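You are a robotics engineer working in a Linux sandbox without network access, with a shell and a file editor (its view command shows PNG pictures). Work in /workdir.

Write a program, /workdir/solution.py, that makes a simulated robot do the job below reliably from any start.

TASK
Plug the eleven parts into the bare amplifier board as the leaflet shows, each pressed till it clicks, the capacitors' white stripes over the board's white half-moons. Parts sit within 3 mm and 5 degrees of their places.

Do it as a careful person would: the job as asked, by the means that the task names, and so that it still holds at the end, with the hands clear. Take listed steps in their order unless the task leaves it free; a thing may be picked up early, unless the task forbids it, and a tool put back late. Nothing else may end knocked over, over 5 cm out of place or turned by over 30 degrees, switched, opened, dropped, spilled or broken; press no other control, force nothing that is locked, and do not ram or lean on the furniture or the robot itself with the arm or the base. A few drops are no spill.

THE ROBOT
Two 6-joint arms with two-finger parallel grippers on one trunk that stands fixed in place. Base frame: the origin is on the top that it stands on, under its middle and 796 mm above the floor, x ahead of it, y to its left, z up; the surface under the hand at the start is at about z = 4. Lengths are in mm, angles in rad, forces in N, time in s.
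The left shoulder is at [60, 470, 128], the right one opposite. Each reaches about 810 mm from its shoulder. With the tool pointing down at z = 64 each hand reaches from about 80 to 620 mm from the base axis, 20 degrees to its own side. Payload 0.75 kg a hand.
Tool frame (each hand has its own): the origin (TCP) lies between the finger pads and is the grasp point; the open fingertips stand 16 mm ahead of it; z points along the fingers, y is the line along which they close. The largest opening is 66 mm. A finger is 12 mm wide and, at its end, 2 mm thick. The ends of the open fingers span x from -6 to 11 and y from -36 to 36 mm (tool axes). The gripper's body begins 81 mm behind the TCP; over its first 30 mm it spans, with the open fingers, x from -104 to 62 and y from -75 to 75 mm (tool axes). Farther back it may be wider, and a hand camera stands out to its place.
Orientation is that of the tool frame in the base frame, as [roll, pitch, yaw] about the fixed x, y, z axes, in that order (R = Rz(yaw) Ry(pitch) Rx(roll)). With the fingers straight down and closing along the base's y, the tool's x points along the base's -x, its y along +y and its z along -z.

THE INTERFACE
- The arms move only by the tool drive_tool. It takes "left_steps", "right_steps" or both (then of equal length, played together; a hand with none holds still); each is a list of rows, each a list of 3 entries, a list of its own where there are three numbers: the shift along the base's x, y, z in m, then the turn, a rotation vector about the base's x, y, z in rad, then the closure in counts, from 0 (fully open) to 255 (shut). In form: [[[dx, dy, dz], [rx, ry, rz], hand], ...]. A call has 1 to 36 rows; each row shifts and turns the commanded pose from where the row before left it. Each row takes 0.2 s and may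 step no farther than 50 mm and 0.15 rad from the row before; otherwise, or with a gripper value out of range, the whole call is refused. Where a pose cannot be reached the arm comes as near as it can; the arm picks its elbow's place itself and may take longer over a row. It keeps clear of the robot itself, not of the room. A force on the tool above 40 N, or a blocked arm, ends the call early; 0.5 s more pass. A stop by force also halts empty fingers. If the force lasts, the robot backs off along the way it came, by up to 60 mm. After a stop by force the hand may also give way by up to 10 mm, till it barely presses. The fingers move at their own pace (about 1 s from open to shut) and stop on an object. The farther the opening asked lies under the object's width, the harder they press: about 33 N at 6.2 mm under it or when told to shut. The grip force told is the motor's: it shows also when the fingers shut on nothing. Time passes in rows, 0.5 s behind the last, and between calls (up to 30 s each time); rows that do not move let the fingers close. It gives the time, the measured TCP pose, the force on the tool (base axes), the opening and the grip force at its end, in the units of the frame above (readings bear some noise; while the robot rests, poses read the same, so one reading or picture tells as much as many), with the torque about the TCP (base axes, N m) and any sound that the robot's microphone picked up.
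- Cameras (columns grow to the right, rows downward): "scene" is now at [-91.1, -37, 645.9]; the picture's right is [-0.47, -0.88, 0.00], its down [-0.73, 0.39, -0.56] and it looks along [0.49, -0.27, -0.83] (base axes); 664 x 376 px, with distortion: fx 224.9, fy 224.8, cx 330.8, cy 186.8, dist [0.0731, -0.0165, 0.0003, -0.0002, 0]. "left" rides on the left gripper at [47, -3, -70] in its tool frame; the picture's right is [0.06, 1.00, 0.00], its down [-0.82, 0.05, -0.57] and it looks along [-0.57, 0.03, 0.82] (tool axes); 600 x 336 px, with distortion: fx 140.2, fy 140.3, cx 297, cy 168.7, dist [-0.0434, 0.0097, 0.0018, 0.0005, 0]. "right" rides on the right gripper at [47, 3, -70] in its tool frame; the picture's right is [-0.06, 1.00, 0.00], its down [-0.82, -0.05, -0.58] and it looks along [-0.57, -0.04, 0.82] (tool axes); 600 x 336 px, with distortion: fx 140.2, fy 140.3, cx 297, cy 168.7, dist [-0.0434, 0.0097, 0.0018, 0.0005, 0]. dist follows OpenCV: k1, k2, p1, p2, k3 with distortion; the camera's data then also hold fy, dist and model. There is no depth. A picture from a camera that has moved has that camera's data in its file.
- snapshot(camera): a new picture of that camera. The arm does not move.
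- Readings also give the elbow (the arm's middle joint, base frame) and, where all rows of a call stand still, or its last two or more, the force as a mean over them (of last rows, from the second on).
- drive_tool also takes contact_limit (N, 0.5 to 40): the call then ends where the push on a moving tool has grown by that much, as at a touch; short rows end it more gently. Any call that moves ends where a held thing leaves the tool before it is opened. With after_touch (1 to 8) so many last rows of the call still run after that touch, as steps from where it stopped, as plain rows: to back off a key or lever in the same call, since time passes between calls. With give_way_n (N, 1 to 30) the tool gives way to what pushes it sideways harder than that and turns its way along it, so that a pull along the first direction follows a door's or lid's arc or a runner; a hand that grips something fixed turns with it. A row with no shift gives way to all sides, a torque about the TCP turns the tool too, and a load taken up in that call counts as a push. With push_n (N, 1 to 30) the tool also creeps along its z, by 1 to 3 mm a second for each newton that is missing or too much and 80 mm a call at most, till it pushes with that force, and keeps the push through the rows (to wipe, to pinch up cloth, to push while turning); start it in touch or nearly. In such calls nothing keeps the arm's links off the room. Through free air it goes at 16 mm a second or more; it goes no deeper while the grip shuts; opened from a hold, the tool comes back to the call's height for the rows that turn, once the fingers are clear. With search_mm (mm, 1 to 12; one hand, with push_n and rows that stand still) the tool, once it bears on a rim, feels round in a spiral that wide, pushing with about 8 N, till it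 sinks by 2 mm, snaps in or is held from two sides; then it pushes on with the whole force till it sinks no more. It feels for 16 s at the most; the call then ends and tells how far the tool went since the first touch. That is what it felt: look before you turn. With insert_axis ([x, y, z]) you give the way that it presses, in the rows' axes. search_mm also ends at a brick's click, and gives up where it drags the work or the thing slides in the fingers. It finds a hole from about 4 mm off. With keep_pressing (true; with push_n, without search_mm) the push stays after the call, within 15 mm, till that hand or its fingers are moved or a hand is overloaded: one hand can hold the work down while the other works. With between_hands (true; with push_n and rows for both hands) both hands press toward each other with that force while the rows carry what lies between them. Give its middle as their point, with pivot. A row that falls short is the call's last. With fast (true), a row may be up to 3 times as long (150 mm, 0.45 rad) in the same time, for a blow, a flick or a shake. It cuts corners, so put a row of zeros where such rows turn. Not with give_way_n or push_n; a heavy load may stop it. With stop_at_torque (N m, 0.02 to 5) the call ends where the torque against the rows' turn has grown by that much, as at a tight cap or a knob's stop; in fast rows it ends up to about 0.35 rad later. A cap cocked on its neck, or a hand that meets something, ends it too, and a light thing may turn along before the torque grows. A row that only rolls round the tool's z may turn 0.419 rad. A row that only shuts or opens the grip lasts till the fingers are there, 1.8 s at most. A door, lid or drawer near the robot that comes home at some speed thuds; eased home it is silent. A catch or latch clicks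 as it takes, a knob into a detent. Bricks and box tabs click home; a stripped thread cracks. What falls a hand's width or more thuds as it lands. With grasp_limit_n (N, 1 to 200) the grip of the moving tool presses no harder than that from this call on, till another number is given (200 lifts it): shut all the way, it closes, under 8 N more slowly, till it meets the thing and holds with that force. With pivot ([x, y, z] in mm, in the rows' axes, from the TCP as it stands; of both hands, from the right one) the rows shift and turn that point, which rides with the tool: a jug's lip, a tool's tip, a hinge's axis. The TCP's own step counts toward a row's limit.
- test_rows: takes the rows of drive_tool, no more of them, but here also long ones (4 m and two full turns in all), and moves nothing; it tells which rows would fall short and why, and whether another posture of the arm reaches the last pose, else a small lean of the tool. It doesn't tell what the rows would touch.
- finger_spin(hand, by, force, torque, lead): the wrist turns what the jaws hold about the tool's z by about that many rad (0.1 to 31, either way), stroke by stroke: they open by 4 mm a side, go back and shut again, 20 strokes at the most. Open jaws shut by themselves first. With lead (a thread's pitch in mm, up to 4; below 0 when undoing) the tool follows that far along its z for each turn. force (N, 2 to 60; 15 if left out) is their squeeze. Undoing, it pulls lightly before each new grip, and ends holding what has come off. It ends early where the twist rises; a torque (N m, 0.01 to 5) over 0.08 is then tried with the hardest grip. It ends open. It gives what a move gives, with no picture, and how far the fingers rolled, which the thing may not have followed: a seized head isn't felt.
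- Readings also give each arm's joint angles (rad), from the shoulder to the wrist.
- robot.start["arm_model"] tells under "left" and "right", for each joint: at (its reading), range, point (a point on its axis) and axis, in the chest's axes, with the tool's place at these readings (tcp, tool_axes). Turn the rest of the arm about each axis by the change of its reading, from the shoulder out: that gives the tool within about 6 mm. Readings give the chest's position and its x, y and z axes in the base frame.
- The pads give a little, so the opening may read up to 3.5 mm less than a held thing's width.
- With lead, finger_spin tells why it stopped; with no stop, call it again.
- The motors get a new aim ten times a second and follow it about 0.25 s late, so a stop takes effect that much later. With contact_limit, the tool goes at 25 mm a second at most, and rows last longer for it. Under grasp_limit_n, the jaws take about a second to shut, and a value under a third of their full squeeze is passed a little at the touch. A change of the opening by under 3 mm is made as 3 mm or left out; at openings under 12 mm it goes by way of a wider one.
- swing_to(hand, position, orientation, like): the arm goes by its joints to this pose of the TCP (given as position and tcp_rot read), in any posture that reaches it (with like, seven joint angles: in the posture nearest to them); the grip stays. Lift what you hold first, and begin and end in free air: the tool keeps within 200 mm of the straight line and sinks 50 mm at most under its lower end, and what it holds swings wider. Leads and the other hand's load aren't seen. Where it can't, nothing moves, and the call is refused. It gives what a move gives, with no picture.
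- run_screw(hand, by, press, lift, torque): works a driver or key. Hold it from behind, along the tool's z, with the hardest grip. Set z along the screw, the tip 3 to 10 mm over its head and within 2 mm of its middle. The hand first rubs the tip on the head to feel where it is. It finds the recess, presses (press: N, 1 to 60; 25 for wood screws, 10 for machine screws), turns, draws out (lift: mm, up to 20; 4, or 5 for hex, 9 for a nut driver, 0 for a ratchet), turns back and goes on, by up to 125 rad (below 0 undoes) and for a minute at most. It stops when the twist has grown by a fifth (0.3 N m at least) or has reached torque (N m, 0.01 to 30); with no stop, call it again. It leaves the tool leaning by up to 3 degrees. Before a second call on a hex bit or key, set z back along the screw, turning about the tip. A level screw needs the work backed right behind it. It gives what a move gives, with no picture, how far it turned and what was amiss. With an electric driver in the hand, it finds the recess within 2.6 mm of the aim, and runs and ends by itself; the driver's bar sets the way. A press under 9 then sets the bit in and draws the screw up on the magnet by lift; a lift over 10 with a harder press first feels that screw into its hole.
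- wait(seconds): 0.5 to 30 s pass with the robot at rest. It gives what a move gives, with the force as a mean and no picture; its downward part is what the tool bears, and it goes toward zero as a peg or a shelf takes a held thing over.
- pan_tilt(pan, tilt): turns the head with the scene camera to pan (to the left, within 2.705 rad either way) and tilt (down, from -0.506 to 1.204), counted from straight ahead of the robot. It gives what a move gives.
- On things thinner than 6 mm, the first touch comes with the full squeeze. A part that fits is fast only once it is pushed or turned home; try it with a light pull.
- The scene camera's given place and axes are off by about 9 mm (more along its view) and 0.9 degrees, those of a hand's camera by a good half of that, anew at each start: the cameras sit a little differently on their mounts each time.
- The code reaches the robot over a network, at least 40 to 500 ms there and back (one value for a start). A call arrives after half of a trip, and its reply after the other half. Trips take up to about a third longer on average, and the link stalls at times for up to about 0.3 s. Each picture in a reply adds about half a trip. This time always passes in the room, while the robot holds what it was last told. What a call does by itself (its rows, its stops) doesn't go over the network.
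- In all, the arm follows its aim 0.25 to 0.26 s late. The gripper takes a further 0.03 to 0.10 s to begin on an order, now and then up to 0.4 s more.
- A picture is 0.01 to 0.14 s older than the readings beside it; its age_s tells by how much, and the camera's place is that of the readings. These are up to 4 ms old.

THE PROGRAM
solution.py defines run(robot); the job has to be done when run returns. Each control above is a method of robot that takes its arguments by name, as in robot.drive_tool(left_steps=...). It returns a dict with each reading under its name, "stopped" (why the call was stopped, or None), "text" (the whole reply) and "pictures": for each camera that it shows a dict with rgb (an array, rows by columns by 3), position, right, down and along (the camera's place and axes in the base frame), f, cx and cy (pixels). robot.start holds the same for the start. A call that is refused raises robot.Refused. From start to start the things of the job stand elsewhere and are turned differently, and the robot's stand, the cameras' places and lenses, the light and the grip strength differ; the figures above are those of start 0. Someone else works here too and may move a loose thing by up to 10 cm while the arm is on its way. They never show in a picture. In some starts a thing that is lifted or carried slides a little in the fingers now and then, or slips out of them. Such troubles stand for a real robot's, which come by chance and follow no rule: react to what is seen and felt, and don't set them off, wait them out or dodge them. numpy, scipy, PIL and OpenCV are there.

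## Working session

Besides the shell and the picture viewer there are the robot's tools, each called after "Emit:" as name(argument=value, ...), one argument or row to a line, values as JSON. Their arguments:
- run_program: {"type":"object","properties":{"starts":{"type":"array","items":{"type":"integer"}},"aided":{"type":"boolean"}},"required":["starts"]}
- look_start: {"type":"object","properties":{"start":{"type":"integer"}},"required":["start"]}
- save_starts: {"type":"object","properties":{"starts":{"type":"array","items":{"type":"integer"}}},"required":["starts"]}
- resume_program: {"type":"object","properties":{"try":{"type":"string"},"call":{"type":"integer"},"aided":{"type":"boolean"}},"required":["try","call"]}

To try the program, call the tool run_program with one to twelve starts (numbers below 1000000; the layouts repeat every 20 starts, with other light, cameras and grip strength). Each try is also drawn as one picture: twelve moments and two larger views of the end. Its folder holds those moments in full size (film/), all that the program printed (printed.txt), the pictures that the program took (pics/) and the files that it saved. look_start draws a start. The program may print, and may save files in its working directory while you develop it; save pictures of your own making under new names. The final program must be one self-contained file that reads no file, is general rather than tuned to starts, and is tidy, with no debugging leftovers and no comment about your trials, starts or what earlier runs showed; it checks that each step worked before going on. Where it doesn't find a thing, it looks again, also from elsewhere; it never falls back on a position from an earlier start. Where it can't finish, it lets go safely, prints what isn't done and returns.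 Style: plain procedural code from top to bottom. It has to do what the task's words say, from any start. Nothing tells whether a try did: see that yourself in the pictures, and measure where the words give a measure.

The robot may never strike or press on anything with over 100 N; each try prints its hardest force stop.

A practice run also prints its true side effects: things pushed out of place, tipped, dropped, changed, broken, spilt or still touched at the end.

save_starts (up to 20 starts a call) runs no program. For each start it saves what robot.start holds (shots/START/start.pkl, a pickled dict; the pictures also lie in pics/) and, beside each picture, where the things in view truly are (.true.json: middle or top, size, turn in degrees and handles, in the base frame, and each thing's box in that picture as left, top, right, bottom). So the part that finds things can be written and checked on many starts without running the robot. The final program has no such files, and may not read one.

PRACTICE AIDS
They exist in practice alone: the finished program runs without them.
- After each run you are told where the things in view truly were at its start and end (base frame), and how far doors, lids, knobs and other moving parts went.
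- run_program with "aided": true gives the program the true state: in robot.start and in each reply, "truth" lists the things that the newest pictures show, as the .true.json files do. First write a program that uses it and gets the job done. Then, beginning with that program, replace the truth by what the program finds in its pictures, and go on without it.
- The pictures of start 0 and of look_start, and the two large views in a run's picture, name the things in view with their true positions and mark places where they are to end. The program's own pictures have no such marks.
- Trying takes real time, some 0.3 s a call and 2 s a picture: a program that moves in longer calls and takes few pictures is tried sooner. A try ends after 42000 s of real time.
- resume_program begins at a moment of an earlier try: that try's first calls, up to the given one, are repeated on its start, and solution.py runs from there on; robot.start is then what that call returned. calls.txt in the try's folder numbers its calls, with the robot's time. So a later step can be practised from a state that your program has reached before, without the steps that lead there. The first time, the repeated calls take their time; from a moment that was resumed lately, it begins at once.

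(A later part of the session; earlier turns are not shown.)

```bash
cd /workdir; cat exp9.py
```

```text
def sweep_test(hand,steps,force):
    part=ARM[hand]['held']; y0=heading(tool_pose(hand)); out=[]
    for a in steps:
        if not holding(hand): break
        bear(hand,part['in hand'][:3,3],force,a,steady=True)
        t=[t for t in DEV['last']['truth'] if 'choke' in t['name']] if isinstance(DEV['last']['truth'],list) else [t for t in DEV['last']['truth']['things'] if 'choke' in t['name']]
        out.append('%+d:%.1f/%.2f/%s'%(a,(heading(tool_pose(hand))-y0+180)%360-180,ARM[hand]['torque'],round(t[0]['yaw']%180-90) if t else '?'))
    note('SWEEP',force,WORLD['snaps'],' '.join(out))
_feel=feel_in
def feel_in(hand,place):
    r=_feel(hand,place)
    if r and place['kind']=='board':
        sweep_test(hand,[5]*5+[-5]*9+[5]*4,6)
        sweep_test(hand,[9]*3+[-9]*5+[9]*2,4)
    return r
_let=let_go
def let_go(hand):
    if WORLD['snaps']: sweep_test(hand,[7]*4+[-7]*6+[7]*2,4)
    _let(hand)
def job(robot):
    start_up(robot); explore(); fill(5); look('right')
```

```bash
cd /workdir; cat src/10_base.py src/20_move.py
```

```text
"""Plugs the eleven parts into the amplifier board, in the order of the leaflet.

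Lengths are in mm, poses are 4x4 matrices, and the world frame is the robot's base frame.
"""
import itertools

import cv2
import numpy as np
from scipy.ndimage import map_coordinates
from scipy.spatial import ConvexHull
from scipy.spatial.transform import Rotation

HANDS = ('left', 'right')
ARM = {'left': {}, 'right': {}}
WORLD = {}


# ---------------------------------------------------------------- geometry

def pose(position=(0, 0, 0), rotation=(0, 0, 0)):
    """The pose with this position and rotation vector."""
    matrix = np.eye(4)
    matrix[:3, :3] = cv2.Rodrigues(np.array(rotation, float))[0]
    matrix[:3, 3] = position
    return matrix


def shift(x=0.0, y=0.0, z=0.0):
    matrix = np.eye(4)
    matrix[:3, 3] = x, y, z
    return matrix


def turn(axis, degrees):
    return pose(rotation=np.eye(3)['xyz'.index(axis)] * np.radians(degrees))


def inverse(matrix):
    result = np.eye(4)
    result[:3, :3] = matrix[:3, :3].T
    result[:3, 3] = -matrix[:3, :3].T @ matrix[:3, 3]
    return result


def twist(matrix):
    """Position and rotation vector of a pose."""
    return np.r_[matrix[:3, 3], Rotation.from_matrix(matrix[:3, :3]).as_rotvec()]


def nudge(values):
    return pose(values[:3], values[3:6])


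def apply(matrix, points):
    return np.asarray(points, float) @ matrix[:3, :3].T + matrix[:3, 3]


def blend(first, second, share):
    """The pose this share of the way from the first to the second."""
    return first @ nudge(twist(inverse(first) @ second) * share)


def heading(matrix):
    return np.degrees(np.arctan2(matrix[1, 0], matrix[0, 0]))


def unit(vector):
    return vector / np.linalg.norm(vector)


def corners(xs, ys, zs):
    return np.array(list(itertools.product(xs, ys, zs)), float)


def fit(residuals, start, rounds):
    """Gauss-Newton on unknowns that are scaled to about one."""
    values = np.array(start, float)
    for _ in range(rounds):
        misfit = residuals(values)
        slopes = np.array([residuals(values + step) - misfit for step in np.eye(len(values)) * 1e-3]).T * 1e3
        weights = 1 / np.sqrt(1 + (misfit / 3) ** 2)
        values -= np.linalg.lstsq(slopes * weights[:, None], misfit * weights, rcond=None)[0]
    return values


# ---------------------------------------------------------------- the arms' kinematics

SIDE = {'left': 1, 'right': -1}
DOWN = turn('y', 180)
JOINT_AXES = (2, 1, 1, 2, 1, 2)
LINKS = np.array([[0, 0, 0], [0, 0, 0], [59.55, 0, 300], [0, 0, 200], [0, 0, 100], [0, 0, 95]])
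TOOL_LENGTH = 104.7
JOINT_LOW = np.array([-2.9, -1.7, 0.42, -2.9, 0.2, -2.9])
JOINT_HIGH = np.array([2.9, 1.15, 2.9, 2.9, 2.12, 2.9])
# How far each joint stays behind its aim by friction (unloaded, and more by load), and how far it droops by load.
JOINT_PLAY = np.array([[1.9, 3, 4, 2.5, 3, 3.2], [0, 11.5, 4.5, 0, 0, 0]]) / 1000
JOINT_DROOP = np.array([0, 21.5, 8, 7, 5, 0]) / 1000
JOINT_STIFFNESS = np.array([200, 270, 227, 200, 200, 200]) * 1000  # N mm a rad
# Expected size of an arm's errors: joint zeros, shoulder pose, finger pose, and sag of the two wrist joints.
ARM_ERRORS = np.r_[[0.025] * 6, [2.0] * 3, [0.005] * 3, [0.7] * 3, [0.005] * 3, [0.004] * 2]


def shoulder(hand):
    return shift(60, 470 * SIDE[hand], 128)


def forward(hand, joints):
    """The tool's pose as the motors read it."""
    matrix = shoulder(hand)
    for link, axis, angle in zip(LINKS, JOINT_AXES, joints):
        step = shift(*link)
        a, b = (axis + 1) % 3, (axis + 2) % 3
        step[a, a] = step[b, b] = np.cos(angle)
        step[b, a] = np.sin(angle)
        step[a, b] = -step[b, a]
        matrix = matrix @ step
    return matrix @ shift(z=TOOL_LENGTH)


def backward(hand, poses):
    """The joint angles (elbow up) for one pose or an array of poses; NaN out of reach."""
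    wrist = poses[..., :3, 3] - (LINKS[5, 2] + TOOL_LENGTH) * poses[..., :3, 2] - shoulder(hand)[:3, 3]
    upper, fore = np.linalg.norm(LINKS[2]), LINKS[3, 2] + LINKS[4, 2]
    kink = np.arctan2(LINKS[2, 0], LINKS[2, 2])
    span = np.linalg.norm(wrist, axis=-1)
    span = np.where((span < upper + fore) & (span > 50), span, np.nan)
    waist = np.arctan2(wrist[..., 1], wrist[..., 0])
    lift = np.arccos(wrist[..., 2] / span) - np.arccos((upper**2 + span**2 - fore**2) / (2 * upper * span)) - kink
    elbow = np.arccos((span**2 - upper**2 - fore**2) / (2 * upper * fore)) + kink
    cw, sw, cp, sp = np.cos(waist), np.sin(waist), np.cos(lift + elbow), np.sin(lift + elbow)
    forearm = np.stack([np.stack([cw * cp, sw * cp, -sp], -1), np.stack([-sw, cw, 0 * sw], -1),
                        np.stack([cw * sp, sw * sp, cp], -1)], -2)
    m = forearm @ poses[..., :3, :3]
    return np.stack([waist, lift, elbow, np.arctan2(m[..., 1, 2], m[..., 0, 2]),
                     np.arccos(np.clip(m[..., 2, 2], -1, 1)), np.arctan2(m[..., 2, 1], -m[..., 2, 0])], -1)


def loads(joints):
    """The pull of the arm's weight on each joint, up to about one."""
    lift, pitch, roll, bend = joints[..., 1], joints[..., 1] + joints[..., 2], joints[..., 3], joints[..., 4]
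    elbow = np.sin(pitch) + 0.35 * (np.sin(pitch) * np.cos(bend) + np.cos(pitch) * np.cos(roll) * np.sin(bend))
    forearm = -np.sin(pitch) * np.sin(roll) * np.sin(bend)
    wrist = np.sin(pitch) * np.cos(roll) * np.cos(bend) + np.cos(pitch) * np.sin(bend)
    return np.stack([0 * lift, 0.7 * np.sin(lift + 0.2) + elbow / 2, elbow, forearm, wrist, 0 * lift], -1)


def sag(joints, errors):
    """How far the joints truly stand from their readings."""
    return errors[:6] + loads(joints) * [0, 0, 0, errors[18], errors[19], 0]


def mounting(hand, errors):
    return shoulder(hand) @ nudge(errors[6:12]) @ inverse(shoulder(hand))


def tool_pose(hand, joints=None, errors=None):
    """Where the fingers truly are."""
    joints = ARM[hand]['joints'] if joints is None else joints
    errors = ARM[hand]['errors'] if errors is None else errors
    return mounting(hand, errors) @ forward(hand, joints + sag(joints, errors)) @ nudge(errors[12:18])


def joints_for(hand, poses):
    """The readings at which the fingers truly have these poses."""
    errors = ARM[hand]['errors']
    joints = backward(hand, inverse(mounting(hand, errors)) @ poses @ inverse(nudge(errors[12:18])))
    return joints - sag(joints, errors)


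def reachable(joints, margin=0.0):
    return np.all((joints > JOINT_LOW + margin) & (joints < JOINT_HIGH - margin), axis=-1)


# ---------------------------------------------------------------- the gripper's shape

TIP = np.array([3.4, 0, 16])
WIDEST = 66.0
# Sections through one finger: z, x from and to, and y from and to (counted from half the opening).
FINGER = np.array([[16, -1.4, 8.2, 0, 2.1], [-22, -15.4, 16.1, 4, 18.3],
                   [-45, -24, 26, 6.3, 29], [-60, -30, 27, 7, 33]])
# Boxes round the rail, the mount on the far side, the camera and the wrist.
GRIPPER_BOXES = (((-32, 32), (-77, 77), (-110, -78)), ((-106, -30), (-25, 25), (-135, -92)),
                 ((34, 65), (-16, 16), (-94, -63)), ((-40, 40), (-42, 42), (-230, -110)))


def finger_section(section, opening, side):
    z, x0, x1, y0, y1 = section
    return corners((x0, x1), (side * (opening / 2 + y0), side * (opening / 2 + y1)), [z])


def finger_points(opening):
    """Points on the surface of both fingers."""
    points = []
    for z in (16, 13, 10, 6, 1, -5, -13, -22, -33, -45, -60):
        x0, x1, y0, y1 = (np.interp(-z, -FINGER[:, 0], FINGER[:, k]) for k in range(1, 5))
        ys = opening / 2 + np.array([y0, y1])
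        points.append(corners(np.linspace(x0, x1, 3 if z > 0 else 4), np.r_[ys, -ys], [z]))
    return np.concatenate(points)


def body_points():
    points = []
    for box, pitch in zip(GRIPPER_BOXES, (20, 11, 11, 28)):
        counts = 2 + (np.ptp(box, axis=1) / (pitch, pitch, 70)).astype(int)
        points.append(corners(*(np.linspace(low, high, count) for (low, high), count in zip(box, counts))))
    return np.concatenate(points)


BODY_POINTS = body_points()


# ---------------------------------------------------------------- moving

DRIFT_LIMIT = 6  # moving calls after which the motors' aim is set anew


def listen(reply):
    """Counts the clicks of parts that go home and of parts that come out."""
    for sound in ('snap', 'pop'):
        WORLD[sound + 's'] += sound in str(reply.get('heard'))
    return reply


def read(reply):
    """Takes over the readings of a reply."""
    for hand in HANDS:
        matrix = pose(reply[hand + '_position'], Rotation.from_euler('xyz', reply[hand + '_tcp_rot']).as_rotvec())
        ARM[hand].update(joints=backward(hand, matrix), opening=reply[hand + '_opening'],
                         torque=reply[hand + '_moment'][2])
    return listen(reply)


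def swing(hand, aim):
    """Sends the motors' aim straight to these joint angles, which also undoes the drift that rows leave in it."""
    goal, mirror, robot = forward(hand, aim), -SIDE[hand], WORLD['robot']
    like = np.insert(aim * [mirror, 1, 1, mirror, 1, mirror], 2, 0)
    try:
        reply = read(robot.swing_to(hand=hand, position=goal[:3, 3].tolist(), like=like.tolist(),
                                    orientation=Rotation.from_matrix(goal[:3, :3]).as_euler('xyz').tolist()))
    except robot.Refused:
        return
    ARM[hand].update(aim=aim, sides=np.zeros(6), drift=0)
    take_note(hand, reply)


def take_note(hand, reply):
    """Notes where a move was stopped, and where the held part was lost on the way."""
    arm = ARM[hand]
    if reply['stopped']:
        arm.update(aim=arm['joints'].copy(), sides=np.zeros(6), drift=DRIFT_LIMIT)
    if arm['held'] is not None and (arm['opening'] < 7 or 'left the tool' in str(reply['stopped'])):
        arm['held'], WORLD['stale'] = None, True


def drive(hand, aims, speed=40.0, rest=1):
    """Sends the motors' aim through these joint angles, at so many mm a row, and rests for some rows.

    Like the moves that build on it, it tells whether it ran to its end.
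    """
    arm = ARM[hand]
    rows, last = [], forward(hand, arm['aim'])
    for aim in (aim for aim in aims if np.isfinite(aim).all()):
        change = aim - arm['aim']
        length = np.linalg.norm(forward(hand, aim)[:3, 3] - last[:3, 3])
        count = int(max(length / speed, np.linalg.norm(change) / min(0.12, speed / 200))) + 1
        while True:
            poses = [last] + [forward(hand, arm['aim'] + change * (k + 1) / count) for k in range(count)]
            steps = [(b[:3, 3] - a[:3, 3], twist(b @ inverse(a))[3:]) for a, b in zip(poses, poses[1:])]
            if all(np.linalg.norm(move) < 49 and np.linalg.norm(spin) < 0.147 for move, spin in steps):
                break
            count += 1
        rows += [[(move / 1000).tolist(), spin.tolist(), arm['closure']] for move, spin in steps]
        arm['aim'], last = aim, poses[-1]
    arm['drift'] += len(rows) > 0
    rows += [[[0, 0, 0], [0, 0, 0], arm['closure']]] * rest
    for first in range(0, len(rows), 36):
        reply = read(WORLD['robot'].drive_tool(**{hand + '_steps': rows[first:first + 36]}))
        take_note(hand, reply)
        if reply['stopped']:
            return False
    return True


def play(joints):
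    return JOINT_PLAY[0] + JOINT_PLAY[1] * abs(loads(joints))


def motor_aim(joints, sides):
    """The aim at which the joints come to rest at these angles, when they turn to these sides."""
    return joints - JOINT_DROOP * loads(joints) + sides * play(joints)


def follow(hand, path, speed=40.0, rest=1):
    """Takes the joints through a path."""
    arm = ARM[hand]
    aims, last = [], arm['joints']
    for joints in filter(reachable, path):
        sides = np.where(abs(joints - last) > 0.0004, np.sign(joints - last), arm['sides'])
        if speed < 30 and np.any(sides != arm['sides']):
            aims.append(motor_aim(last, sides))
        aims.append(motor_aim(joints, sides))
        arm['sides'], last = sides, joints
    return drive(hand, aims, speed, rest)


def line(hand, goal, start=None):
    """Joint angles along the straight way to a pose."""
    start = tool_pose(hand) if start is None else start
    step = twist(inverse(start) @ goal)
    count = int(max(np.linalg.norm(step[:3]) / 20, np.linalg.norm(step[3:]) / 0.1)) + 1
    return joints_for(hand, np.array([blend(start, goal, (k + 1) / count) for k in range(count)]))


def lower(hand, goal, height, depth):
    """Takes the tool to a height over a pose, and lowers it through that pose to a depth under it.

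    Each joint is first turned back past its play, so that it comes from the same side every time.
    """
    if tool_pose(hand)[2, 3] > goal[2, 3] + height + 10:
        follow(hand, line(hand, shift(z=height + 4) @ goal), 10, rest=0)
    high, near, deep = joints_for(hand, np.array([shift(z=z) @ goal for z in (height + 2, height, -depth)]))
    sides = ARM[hand]['sides'] = np.where(deep > near - 0.0002, 1, -1)
    back = motor_aim(high - 0.003 * sides, -sides)
    return drive(hand, [back, back, motor_aim(near, sides), motor_aim(deep, sides)], 4.5)


def bear(hand, point, force, twisted=0.0, steady=False):
    """Has a point of the tool push straight down with a force; with no force the joints go slack where they are.

    The tool may also be twisted about the vertical by so many degrees. The soft arm sinks at a slant; a steady push
    aims against that, and back to where the tool first touched.
    """
    tool, joints = tool_pose(hand), ARM[hand]['joints']
    spot = apply(tool, point)
    levers = np.array([apply(tool_pose(hand, joints + step), point) - spot for step in np.eye(6) * 1e-4]) * 1e4
    give = -levers[:, 2] / JOINT_STIFFNESS
    slant = give @ levers / (give @ levers)[2]
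    aside = np.clip(apply(ARM[hand]['touch'], point) - spot + 1.5 * slant, -2, 2)[:2] if steady else (0, 0)
    moved = shift(*aside) @ shift(*spot) @ turn('z', twisted) @ shift(*-spot) @ tool
    joints = joints + joints_for(hand, moved) - joints_for(hand, tool)
    sides = ARM[hand]['sides'] = np.clip(force * give / play(joints), -1, 1)
    return drive(hand, [motor_aim(joints, sides) + force * give], 6)


def set_opening(hand, opening):
    ARM[hand]['closure'] = int(round(np.clip(255 * (1 - opening / WIDEST), 0, 255)))
    return drive(hand, [])


# ---------------------------------------------------------------- keeping clear

CELL = 1.5
MAP_ORIGIN = np.array([0.0, -660.0])
MAP_SHAPE = (440, 880)


def cells(points):
    return (np.asarray(points)[..., :2] - MAP_ORIGIN) / CELL


def raise_map(heights, points):
    """Enters a convex thing into a height map."""
    outline = cv2.convexHull(np.round(cells(points)[:, ::-1] * 16).astype(np.int32))
    mask = cv2.fillConvexPoly(np.zeros(MAP_SHAPE, np.uint8), outline, 1, shift=4) > 0
    heights[mask] = np.maximum(heights[mask], points[:, 2].max())


def headroom(heights, poses, points):
    """The least height of the points over the map, for one pose or an array of poses."""
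    world = (poses[..., :3, :3] @ points.T + poses[..., :3, 3:]).astype(np.float32)
    rows = np.clip((world[..., 0, :] - MAP_ORIGIN[0]) / CELL + 0.5, 0, MAP_SHAPE[0] - 1).astype(int)
    columns = np.clip((world[..., 1, :] - MAP_ORIGIN[1]) / CELL + 0.5, 0, MAP_SHAPE[1] - 1).astype(int)
    return (world[..., 2, :] - heights[rows, columns]).min(-1)


def disc(radius):
    return cv2.getStructuringElement(cv2.MORPH_ELLIPSE, (2 * radius + 1,) * 2)


def widened(heights, margin):
    return (cv2.dilate if margin > 0 else cv2.erode)(heights, disc(int(round(abs(margin) / CELL))))


def hand_points(hand):
    """Points on the gripper and on what it holds."""
    points = [finger_points(ARM[hand]['opening']), BODY_POINTS]
    part = ARM[hand]['held']
    if part is not None:
        points.append(apply(part['in hand'], part['shape']['hull']))
    return np.concatenate(points)


def route(hand, goal):
    """A path of joint angles to a pose that keeps well above everything, or None."""
    heights, points = widened(height_map(), 10), hand_points(hand)
    start, best = tool_pose(hand), None
    for lift, back in ((0, 0), (25, 0), (50, 0), (80, 0), (50, 50), (80, 50), (80, 110), (130, 110)):
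        level = min(start[2, 3], goal[2, 3]) + lift
        raised = [shift(-back, 0, max(0, level - end[2, 3])) @ end for end in (start, goal)]
        stops = [joints_for(hand, end) for end in raised]
        if not reachable(np.array(stops)).all():
            continue
        count = int(np.abs(stops[1] - stops[0]).max() / 0.04) + 2
        between = np.array([tool_pose(hand, joints) for joints in np.linspace(*stops, count)])
        room = headroom(heights, between, points).min()
        path = list(line(hand, raised[0])) if np.abs(raised[0] - start).max() > 1 else []
        path += [stops[1]] + (list(line(hand, goal, raised[1])) if np.abs(raised[1] - goal).max() > 1 else [])
        if np.isfinite(path).all() and (best is None or room > best[0]):
            best = room, path
            if room > 12:
                break
    return best[1] if best is not None and best[0] > 4 else None


def travel(hand, goal):
    """Goes to a pose through free air, by way of the parking pose if need be; tells whether it got there."""
    path = route(hand, goal)
    if path is None and not np.array_equal(goal, parking_pose(hand)) and park(hand):
        path = route(hand, goal)
    if path is None or not follow(hand, path, rest=2):
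        return False
    if ARM[hand]['drift'] >= DRIFT_LIMIT or abs(ARM[hand]['joints'] - path[-1]).max() > 0.03:
        swing(hand, ARM[hand]['aim'])
    return True


def over(hand, goal, least):
    """The pose over a goal, by so many mm at least, at which the hand is clear of everything."""
    needed = 14 - headroom(widened(height_map(), 10), goal, hand_points(hand))
    options = [shift(z=height) @ goal for height in np.linspace(max(needed, least), least, 5)]
    return next((option for option in options if reachable(joints_for(hand, option), 0.02)), options[-1])


def rise(hand, least=20.0):
    """Takes a hand straight up into free air."""
    follow(hand, line(hand, over(hand, tool_pose(hand), least)), 12)


def parking_pose(hand):
    return shift(210, 350 * SIDE[hand], 230) @ DOWN


def park(hand):
    return travel(hand, parking_pose(hand))
```

```bash
cd /workdir; cat src/65_handle.py
```

```text
# ---------------------------------------------------------------- taking parts

SHOVE = 21.0  # a third of it is the way up to the touch


def holding(hand):
    return ARM[hand]['held'] is not None


def roomy_opening(part, tool, width):
    """The widest opening, up to well over a part's width, that leaves the fingers clear at a pose."""
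    heights = widened(height_map(part), 3)
    rooms = [room for room in (16, 11) if headroom(heights, tool, finger_points(width + room)) > 1]
    return width + max(rooms, default=GRIP_ROOM)


def clamped(hand, form, in_hand):
    """Where the fingers have a part once they have shut on it. Held by its ends, it has its top against one of them."""
    if abs(in_hand[1, 2]) > 0.7:
        side = np.sign(in_hand[1, 2])
        top = (side * apply(in_hand, form['hull'])[:, 1]).max()
        return shift(y=side * ((ARM[hand]['opening'] + PAD_GIVE) / 2 - top)) @ in_hand
    across = in_hand[1, :3] * (1, 1, 0)
    if not form['round']:
        across *= abs(across) == abs(across).max()
    square = pose(rotation=np.cross(in_hand[:3, :3] @ across / np.linalg.norm(across), (0, 1, 0)))
    in_hand = shift(*CONTACT) @ square @ shift(*-CONTACT) @ in_hand
    in_hand[1, 3] = 0
    return in_hand


def stripe_turn(piece, form, placed):
    """The turn about its axis, in degrees, at which a can's stripe best fits a patch."""
    angles = np.arange(-36, 37, 3)
    gains = np.array([compare(piece, form, placed @ turn('z', angle))[0][0] for angle in angles])
    weights = np.exp((gains - gains.max()) / 10)
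    return weights @ angles / weights.sum()


def measure_grip(hand, view, slides=(-4, -2, 2, 4), doubtful=False):
    """Corrects the held part's pose in the fingers from a picture, trying also whether it has slid by so much.

    One picture tells its distance and lean poorly. So it keeps its place along the part's plumb, which is the line of
    sight till the part has borne on something. Its lean changes only in a doubtful grip, where that fits much better.
    """
    part, eye = ARM[hand]['held'], ARM[hand]['eye']
    form, across = part['shape'], np.cross((0, 1, 0), part['plumb'])
    prior = clamped(hand, form, part['in hand'])
    middle = apply(prior, form['middle'])
    piece = patch(dict(view, camera=eye), middle, np.linalg.norm(form['size']) / 2 + 14, shade=0.35)
    rolled = form['kind'] in STRIPED and not part['straight']

    def best_fit(slides, leans, sliding, tilting):
        starts = [pose(CONTACT + slide * across, (0, lean, 0)) @ shift(*-CONTACT) @ prior
                  for slide, lean in itertools.product(slides, leans)]
        spreads = np.r_[np.diag((0.02, 0.2, 0.02, 0.002, tilting, 0.002)),
                        [(*sliding * across, 0, 0, 0), (0, 0, 0, *prior[:3, 2] * 0.1 * rolled)]]
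        placed, verdict = best_match([piece], form, prior, spreads, starts, 0.2)
        return placed, verdict[1] / max(verdict[2], 1)

    placed, misfit = best_fit(slides, [0], 2, 0.001)
    if doubtful:
        leant, less = best_fit((-3, 0, 3), (-0.2, 0, 0.2), 3, 0.15)
        if less < 0.8 * misfit and difference(form, placed, leant)[1] > 0.07:
            placed = leant
    facing = unit(eye[:3, 3] - middle) @ placed[:3, 2]
    if (rolled and facing > 0.9) or (doubtful and form['kind'] in STRIPED and facing > 0.6):
        placed = placed @ turn('z', 0.75 * stripe_turn(piece, form, placed))
    part['in hand'] = placed


def settle(hand, goal, height, depth=0.0):
    """Lowers the tool to a pose, again with a corrected aim while it misses; tells whether it got near.

    With a depth it aims so far under the pose, to set something down.
    """
    correction, part = np.zeros(3), ARM[hand]['held']
    for gain in (0.7, 0.5, 0.4, 0.3):
        if not lower(hand, shift(*correction) @ goal, height, depth) or ARM[hand]['held'] is not part:
            return False
        miss = apply(tool_pose(hand), CONTACT) - apply(goal, CONTACT)
        if np.hypot(*miss[:2]) < 1.5 and (depth or abs(miss[2]) < 1.5):
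            break
        correction -= gain * np.clip(miss, -3, 3) * (1, 1, not depth)
    return np.linalg.norm(miss) < 3 + depth


def approach(part, hand, goal):
    """Brings the open fingers round a part, by way of two looks at it; tells whether they got there."""
    form, fingers = part['shape'], finger_points(ARM[hand]['opening'])
    clear = max(apply(part['pose'], form['hull'])[:, 2].max() - apply(goal, fingers)[:, 2].min(),
                -headroom(widened(height_map(), 3), goal, fingers))
    if not travel(hand, over(hand, goal, clear + 20)):
        return False
    for height in (clear + 6, None):
        before = part['pose'] @ shift(*form['middle'])
        if not refit(part, [look(hand)]):
            return False
        yaw = twist(part['pose'] @ inverse(before))[5]
        goal = pose(middle_of(part), (0, 0, yaw)) @ shift(*-before[:3, 3]) @ goal
        if height is not None:
            follow(hand, line(hand, shift(z=height) @ goal), 12)
    return settle(hand, goal, clear + 1)


def pick(part, hand, grasp, width):
    """Takes a part by a grasp and lifts it; tells whether the hand holds it."""
    form = part['shape']
    call_up(hand)
    set_opening(hand, roomy_opening(part, part['pose'] @ grasp, width))
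    if approach(part, hand, part['pose'] @ grasp):
        placed, stands = part['pose'], [stand for stand in WORLD['stands'] if lies_on(stand, middle_of(part))]
        part['straight'] = part['straight'] and upright(placed) and len(stands) > 0
        if part['straight'] and form['round']:
            placed = placed @ turn('z', (heading(inverse(placed) @ stands[0]['pose']) + 90) % 180 - 90)
        set_opening(hand, 0)
        endwise = abs(grasp[2, 1]) > 0.7  # then a finger may get between the pins
        least, most = (-PIN_LENGTH - 1.7, 3.5) if endwise else (-1.7, 1.7)
        if least < ARM[hand]['opening'] + PAD_GIVE - width < most:
            part['in hand'] = clamped(hand, form, inverse(tool_pose(hand)) @ placed)
            part['plumb'] = unit(CONTACT - ARM[hand]['eye'][:3, 3])
            part.update(pose=None, site=None, failed=[], inspected=False, balked=False)
            part['visited'].append(placed)
            ARM[hand]['held'] = part
            rise(hand)
            return holding(hand)
        set_opening(hand, max(width, ARM[hand]['opening']) + GRIP_ROOM)
    part['failed'].append((hand, grasp))
    part['sure'] = False
    rise(hand)
    return False


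def shove(fixture, side):
    """Pushes a stand or the board's holder a little way with the shut fingertips, from its side at this angle.

    The aim leads the tool by 12 mm at most, so the soft arm gives up where something holds against it.
    """
    frame = fixture['pose'] @ turn('z', side)
    edge, away = apply(turn('z', -side), fixture['shape']['hull'])[:, 0].max(), -frame[:3, 0]
    options = corners(range(-45, 46, 15), range(0, 360, 90), (0, -20, 20))
    goals = np.array([frame @ shift(edge + 12, along, -6) @ attitude(yaw) @ turn('y', pitch) @ shift(*-TIP)
                      for along, yaw, pitch in options])
    costs = np.array([awkwardness(hand, goals) for hand in HANDS])
    costs += (options[:, 0] / 40) ** 2 + abs(options[:, 2]) / 100
    costs += crowding(goals, np.full(len(goals), -GRIP_ROOM), clearance_maps(None))
    if costs.min() > 4:
        return
    which, index = np.unravel_index(np.argmin(costs), costs.shape)
    hand, goal, gone = HANDS[which], goals[index], 0.0
    call_up(hand)
    set_opening(hand, 0)
    if travel(hand, over(hand, goal, 25)) and settle(hand, goal, 12):
        for _ in range(6):
            follow(hand, line(hand, shift(*away * min(gone + 12, SHOVE + 4)) @ goal), 4.5)
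            before, gone = gone, (tool_pose(hand) - goal)[:3, 3] @ away
            if not before + 1 < gone < SHOVE - 2:
                break
        follow(hand, line(hand, shift(*away * (gone - 4)) @ goal), 4.5)
    rise(hand)


def make_room(part):
    """Pushes off the holder and the stands where they hem a part in, twice each at most; tells whether it did."""
    pushed = False
    for number, fixture in enumerate(fixtures()):
        x, y, _ = apply(inverse(fixture['pose']), middle_of(part))
        beyond = np.abs((x, y)) - fixture['shape']['hull'].max(0)[:2]
        if 0 < beyond.max() < 28 and WORLD['shoves'].count(number) < 2:
            WORLD['shoves'].append(number)
            shove(fixture, 90 * np.sign(y) if beyond[1] > beyond[0] else 180 * (x < 0))
            part['failed'], WORLD['stale'], pushed = [], True, True
    return pushed


# ---------------------------------------------------------------- placing parts

POKES = 7
POKE_FORCE = 10
# The pins of these parts stick from the mouth of their holes on; the others drop in loosely.
TIGHT = ('relay', 'film capacitor', 'blue capacitor', 'tall capacitor')
PRESS_FORCES = (16, 21, 26, 30, 34, 42)


def let_go(hand):
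    """Opens the fingers without a load on them, and lifts the hand clear."""
    part = ARM[hand]['held']
    bear(hand, CONTACT, 0)
    part['pose'], ARM[hand]['held'] = tool_pose(hand) @ part['in hand'], None
    width = ARM[hand]['opening'] + PAD_GIVE
    set_opening(hand, min(roomy_opening(part, tool_pose(hand), width), width + 11))
    rise(hand)


def set_aside(hand):
    """Lays the held part on a free spot of the table, whichever way it is held."""
    part = ARM[hand]['held']
    for spot in sorted(table_spots(widened(height_map(), 12)), key=lambda spot: -spot[1] * SIDE[hand]):
        goal = shift(*spot) @ DOWN
        goal[2, 3] += spot[2] - apply(goal, hand_points(hand))[:, 2].min()
        if holding(hand) and travel(hand, over(hand, goal, 20)):
            lower(hand, goal, 3, 4)
            break
    if holding(hand):
        let_go(hand)
    part.update(sure=False, straight=False)


def tool_at(hand, place, offset=np.eye(4)):
    return place_pose(place) @ offset @ inverse(ARM[hand]['held']['in hand'])


def clearance(hand, place):
    """The height of the held part's pins over the top of a place."""
    return apply(tool_pose(hand) @ ARM[hand]['held']['in hand'], (0, 0, -PIN_LENGTH))[2] - place_pose(place)[2, 3]


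def check_aim(hand, place, reach):
    """Measures the grip and the place in a new picture; tells whether the place was found."""
    view = look(hand)
    measure_grip(hand, view, [slide for slide in (-4, -2, 2, 4) if abs(slide) < reach])
    if place['kind'] == 'board':
        return track_board(view, reach)
    return place['kind'] == 'table' or track_stand(place['stand'], view, place_pose(place)[:3, 3])


def hover(hand, place):
    return travel(hand, over(hand, tool_at(hand, place), 30)) and holding(hand)


def push(hand, place, force):
    """Pushes the held part down; gives how far it sank."""
    part, before = ARM[hand]['held'], clearance(hand, place)
    bear(hand, part['in hand'][:3, 3], force)
    return before - clearance(hand, place) if holding(hand) else 0.0


def poke(hand, place, offset, height=2.5):
    """Sets the held part's pins down at an offset (x, y and yaw) from a place. Gives the offset as it came out."""
    part = ARM[hand]['held']
    lower(hand, tool_at(hand, place, pose((*offset[:2], PIN_LENGTH), (0, 0, offset[2]))), height, 1)
    landed = inverse(place_pose(place)) @ tool_pose(hand) @ part['in hand']
    if holding(hand):
        push(hand, place, POKE_FORCE)
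    ARM[hand]['touch'] = tool_pose(hand)
    return np.r_[apply(landed, (0, 0, -PIN_LENGTH))[:2], np.radians(heading(landed))]


def chances(form, place, misses, softness):
    """How likely the pins are to go in where they miss their place by so much in x, y and yaw."""
    across = abs(misses[..., 0]) + abs(misses[..., 2]) * form['tips'][1, 1]
    distance = np.hypot(across, misses[..., 1]) if place['kind'] == 'board' else across - 0.4
    return 0.45 - 0.45 * np.tanh((distance - 0.9) / softness)


def touch_off(hand, place):
    """Sets the pins down beside their place, which tells how far they stand out of the hand. Gives the miss, or None.

    A height that is far from the one expected is tried again on the other side.
    """
    part, heights = ARM[hand]['held'], widened(height_map(), 1.5)
    points = np.r_[finger_points(ARM[hand]['opening']), apply(part['in hand'], part['shape']['body'])]
    reach, touches = 4.2 if place['kind'] == 'board' else 5.5, []
    for aside in sorted((reach, -reach), key=lambda x: -headroom(heights, tool_at(hand, place, shift(x)), points)):
        miss = poke(hand, place, (aside, 0, 0), 4) - (aside, 0, 0)
        for _ in range(3):
            if not holding(hand) or clearance(hand, place) > -1.3 or push(hand, place, POKE_FORCE) < 0.7:
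                break
        if not holding(hand):
            return None
        touches.append((clearance(hand, place), miss, tool_pose(hand)))
        if abs(touches[-1][0]) < 2.2:
            break
    excess, miss, tool = min(touches, key=lambda touch: abs(touch[0]))
    if not (-11 if abs(touches[0][0] - touches[-1][0]) < 1 else -5.5) < excess < 14:
        return None
    part.update({'in hand': inverse(tool) @ shift(z=-excess) @ tool @ part['in hand'], 'plumb': tool[2, :3]})
    return miss


def anchored(hand, force):
    """Twists the held part to and fro under a push; tells whether it resists as pins in their holes do."""
    part, torques = ARM[hand]['held'], []
    lever = part['shape']['tips'][1, 1]
    for share in (1, -2, 1):
        bear(hand, part['in hand'][:3, 3], force, share * 20 / lever, steady=True)
        torques.append(ARM[hand]['torque'])
    return holding(hand) and torques[1] - torques[0] > 0.021 * lever


def work_in(hand, place, rim):
    """Works pins that seem to have caught further in, too gently to slide in the grip; tells whether they are in."""
    snaps, tight = WORLD['snaps'], ARM[hand]['held']['shape']['kind'] in TIGHT

    def sunk():
        return rim - clearance(hand, place) if holding(hand) else 0.0

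    def push_on(force):
        while holding(hand) and WORLD['snaps'] == snaps and sunk() < 2.8 and push(hand, place, force) > 0.4:
            pass

    push_on(14)
    if tight and holding(hand) and sunk() < 2.8:
        caught = anchored(hand, 15)
        push_on(17)
        return sunk() > (0.8 if caught else 2.2)
    return sunk() > 2.8


def feel_in(hand, place):
    """Pokes the held part's pins at their holes or slot till they sink in; tells whether they did.

    Each poke goes where the holes most likely are, given the spots at which the pins have met the rim.
    """
    part, snaps, on_board = ARM[hand]['held'], WORLD['snaps'], place['kind'] == 'board'
    miss = touch_off(hand, place)
    if miss is None or WORLD['snaps'] > snaps:
        return WORLD['snaps'] > snaps
    check_aim(hand, place, 3)
    rims, correction = [0.0], -0.5 * miss
    swivel = 0.01 if not part['shape']['round'] else 0.08 if part['balked'] else 0.01 if part['straight'] else 0.04
    spreads = np.array((0.5 if on_board else 1.2, 0.5, swivel)) * (1.5 if part['balked'] else 1)
    spots = np.random.default_rng(0).standard_t(3, (1500, 3)) * spreads
    weights = np.ones(len(spots))
    for _ in range(POKES):
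        target = spots[np.argmax(chances(part['shape'], place, spots[:300, None] - spots, 0.7) @ weights)]
        landed = poke(hand, place, target + correction)
        if not holding(hand):
            return False
        sunk = np.median(rims) - clearance(hand, place)
        if sunk > (2.8 if on_board else 1.6) or (on_board and sunk > 0.55 and work_in(hand, place, np.median(rims))):
            return True
        if not holding(hand):
            return False
        rims += [clearance(hand, place)] if sunk < 0.55 else []
        weights *= 1 - chances(part['shape'], place, landed - spots, 0.3) * (1 if sunk < 0.55 else 0.5)
        correction += (target - landed) * max(1 / (len(rims) + 1), 0.2)
    return False


def press(hand, point, forces, lowest):
    """Pushes a point of the tool down till there is a click, harder each time that it stalls.

    It gives up under a level, and where the point is led aside, as by a part that tips.
    """
    snaps, start = WORLD['snaps'], apply(tool_pose(hand), point)
    for force in forces:
        for _ in range(4):
            before = apply(tool_pose(hand), point)
            astray = before[2] < lowest or np.hypot(*(before - start)[:2]) > 4.2
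            if WORLD['snaps'] > snaps or astray or not bear(hand, point, force, steady=True):
                return
            if before[2] - apply(tool_pose(hand), point)[2] < 0.6:
                break


def put(hand, place):
    """Brings the held part to a place and lets go of it there; tells whether that was done."""
    part, snaps, pops = ARM[hand]['held'], WORLD['snaps'], WORLD['pops']
    on_board, standing = place['kind'] == 'board', place['kind'] in ('board', 'slot')
    if not hover(hand, place):
        return False
    if not check_aim(hand, place, 12):
        if not (on_board and locate_board(hand) and holding(hand) and hover(hand, place)):
            WORLD['stale'] = True
            return False
    down = feel_in(hand, place) if standing else settle(hand, tool_at(hand, place), 3, 4)
    if down and standing and WORLD['snaps'] == snaps:
        press(hand, part['in hand'][:3, 3], PRESS_FORCES[:4] if on_board else [7], place_pose(place)[2, 3] - 1.5)
    if down and on_board and holding(hand) and WORLD['snaps'] == snaps and part['shape']['kind'] in STRIPED:
        down = anchored(hand, POKE_FORCE) or WORLD['snaps'] > snaps
    if not (down and holding(hand)):
        rise(hand)
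        if holding(hand):
            part['balked'] = standing
            measure_grip(hand, look(hand), doubtful=standing)
        return False
    let_go(hand)
    part.update(site=place.get('site'), fast=on_board and WORLD['snaps'] - snaps > WORLD['pops'] - pops, sure=standing)
    if on_board:
        part['pose'] = place_pose(place)
    elif standing:
        part['sure'] = refit(part, [look(hand)])
    return True


def press_on_top(part, forces=PRESS_FORCES):
    """Presses a part that stands in its holes with a fingertip on each side of its pins; tells whether it clicked.

    Where the fingertips meet nothing, the part counts as lost.
    """
    hand, top, snaps = 'right', shift(z=part['shape']['size'][2]), WORLD['snaps']
    stance = part['shape']['size'][0] - 8
    tools = np.array([attitude(yaw, pitch) @ shift(*-TIP) for yaw in range(-180, 180, 30) for pitch in (0, -12, 12)])
    goals = part['pose'] @ top @ tools
    costs = awkwardness(hand, goals) + crowding(goals, np.full(len(goals), stance), clearance_maps(part))
    tool = tools[np.argmin(costs + 10 * goals[:, 2, 2] + 0.6 * tools[:, 1, 1] ** 2)]
    call_up(hand)
    set_opening(hand, stance)
    if not travel(hand, over(hand, part['pose'] @ top @ tool, 25)):
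        return False
    track_board(look(hand), 12)
    seated = part['pose'] @ top
    settle(hand, shift(z=7) @ seated @ tool, 3)
    for level in (3.5, 1, -1.5, -4):
        follow(hand, line(hand, shift(z=level) @ seated @ tool), 4.5)
        height = apply(tool_pose(hand), TIP)[2] - seated[2, 3]
        if height > level + 1.3:
            break
    ARM[hand]['touch'] = tool_pose(hand)
    if WORLD['snaps'] == snaps and -2.5 < height < 8:
        press(hand, TIP, (8, *forces), seated[2, 3] - 2.5)
    elif WORLD['snaps'] == snaps:
        part.update(pose=None, site=None, fast=False)
        WORLD['stale'] = True
    rise(hand)
    return WORLD['snaps'] > snaps


def lean_of(part, view):
    """The angle, in degrees, by which a plugged part leans in a picture, or None."""
    form, found = part['shape'], view and board_in_view(view, 12)
    if found is None:
        return None
    view = dict(view, camera=WORLD['board'] @ found[0])
    pieces = patches([view], middle_of(part), np.linalg.norm(form['size']) / 2 + 10, 1, resting_parts(part))
    if not pieces:
        return None
    height = form['middle'][2]
    spreads = np.r_[np.diag((0.3, 0.3, 0.3, 0.002, 0.002, 0.02)),
                    np.array([(0, -height, 0, 1, 0, 0), (height, 0, 0, 0, 1, 0)]) * 0.07]
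    starts = [part['pose'] @ turn(axis, angle) for axis in 'xy' for angle in (-6, 6)]
    fitted = best_match(pieces, form, part['pose'], spreads, starts, 0.2)[0]
    return np.degrees(np.hypot(*twist(inverse(part['pose']) @ fitted)[3:5]))


def measure_lean(part):
    """How far a plugged part leans, seen from over it or else from a side; infinity where no picture tells."""
    lean = lean_of(part, look('right'))
    for direction in ((-1, 0, 1.3), (0, -1, 1.3)):
        if lean is None:
            lean = lean_of(part, look_from('right', middle_of(part), np.array(direction)))
    return np.inf if lean is None else lean


def straighten(part):
    """Presses on a round part while it leans, since its latch also takes it at a slant."""
    part['lean'] = measure_lean(part)
    for _ in range(2):
        if part['lean'] > 2.7 and part['fast']:
            press_on_top(part, PRESS_FORCES[:3])
            part['lean'] = measure_lean(part) if part['fast'] else 0.0
```

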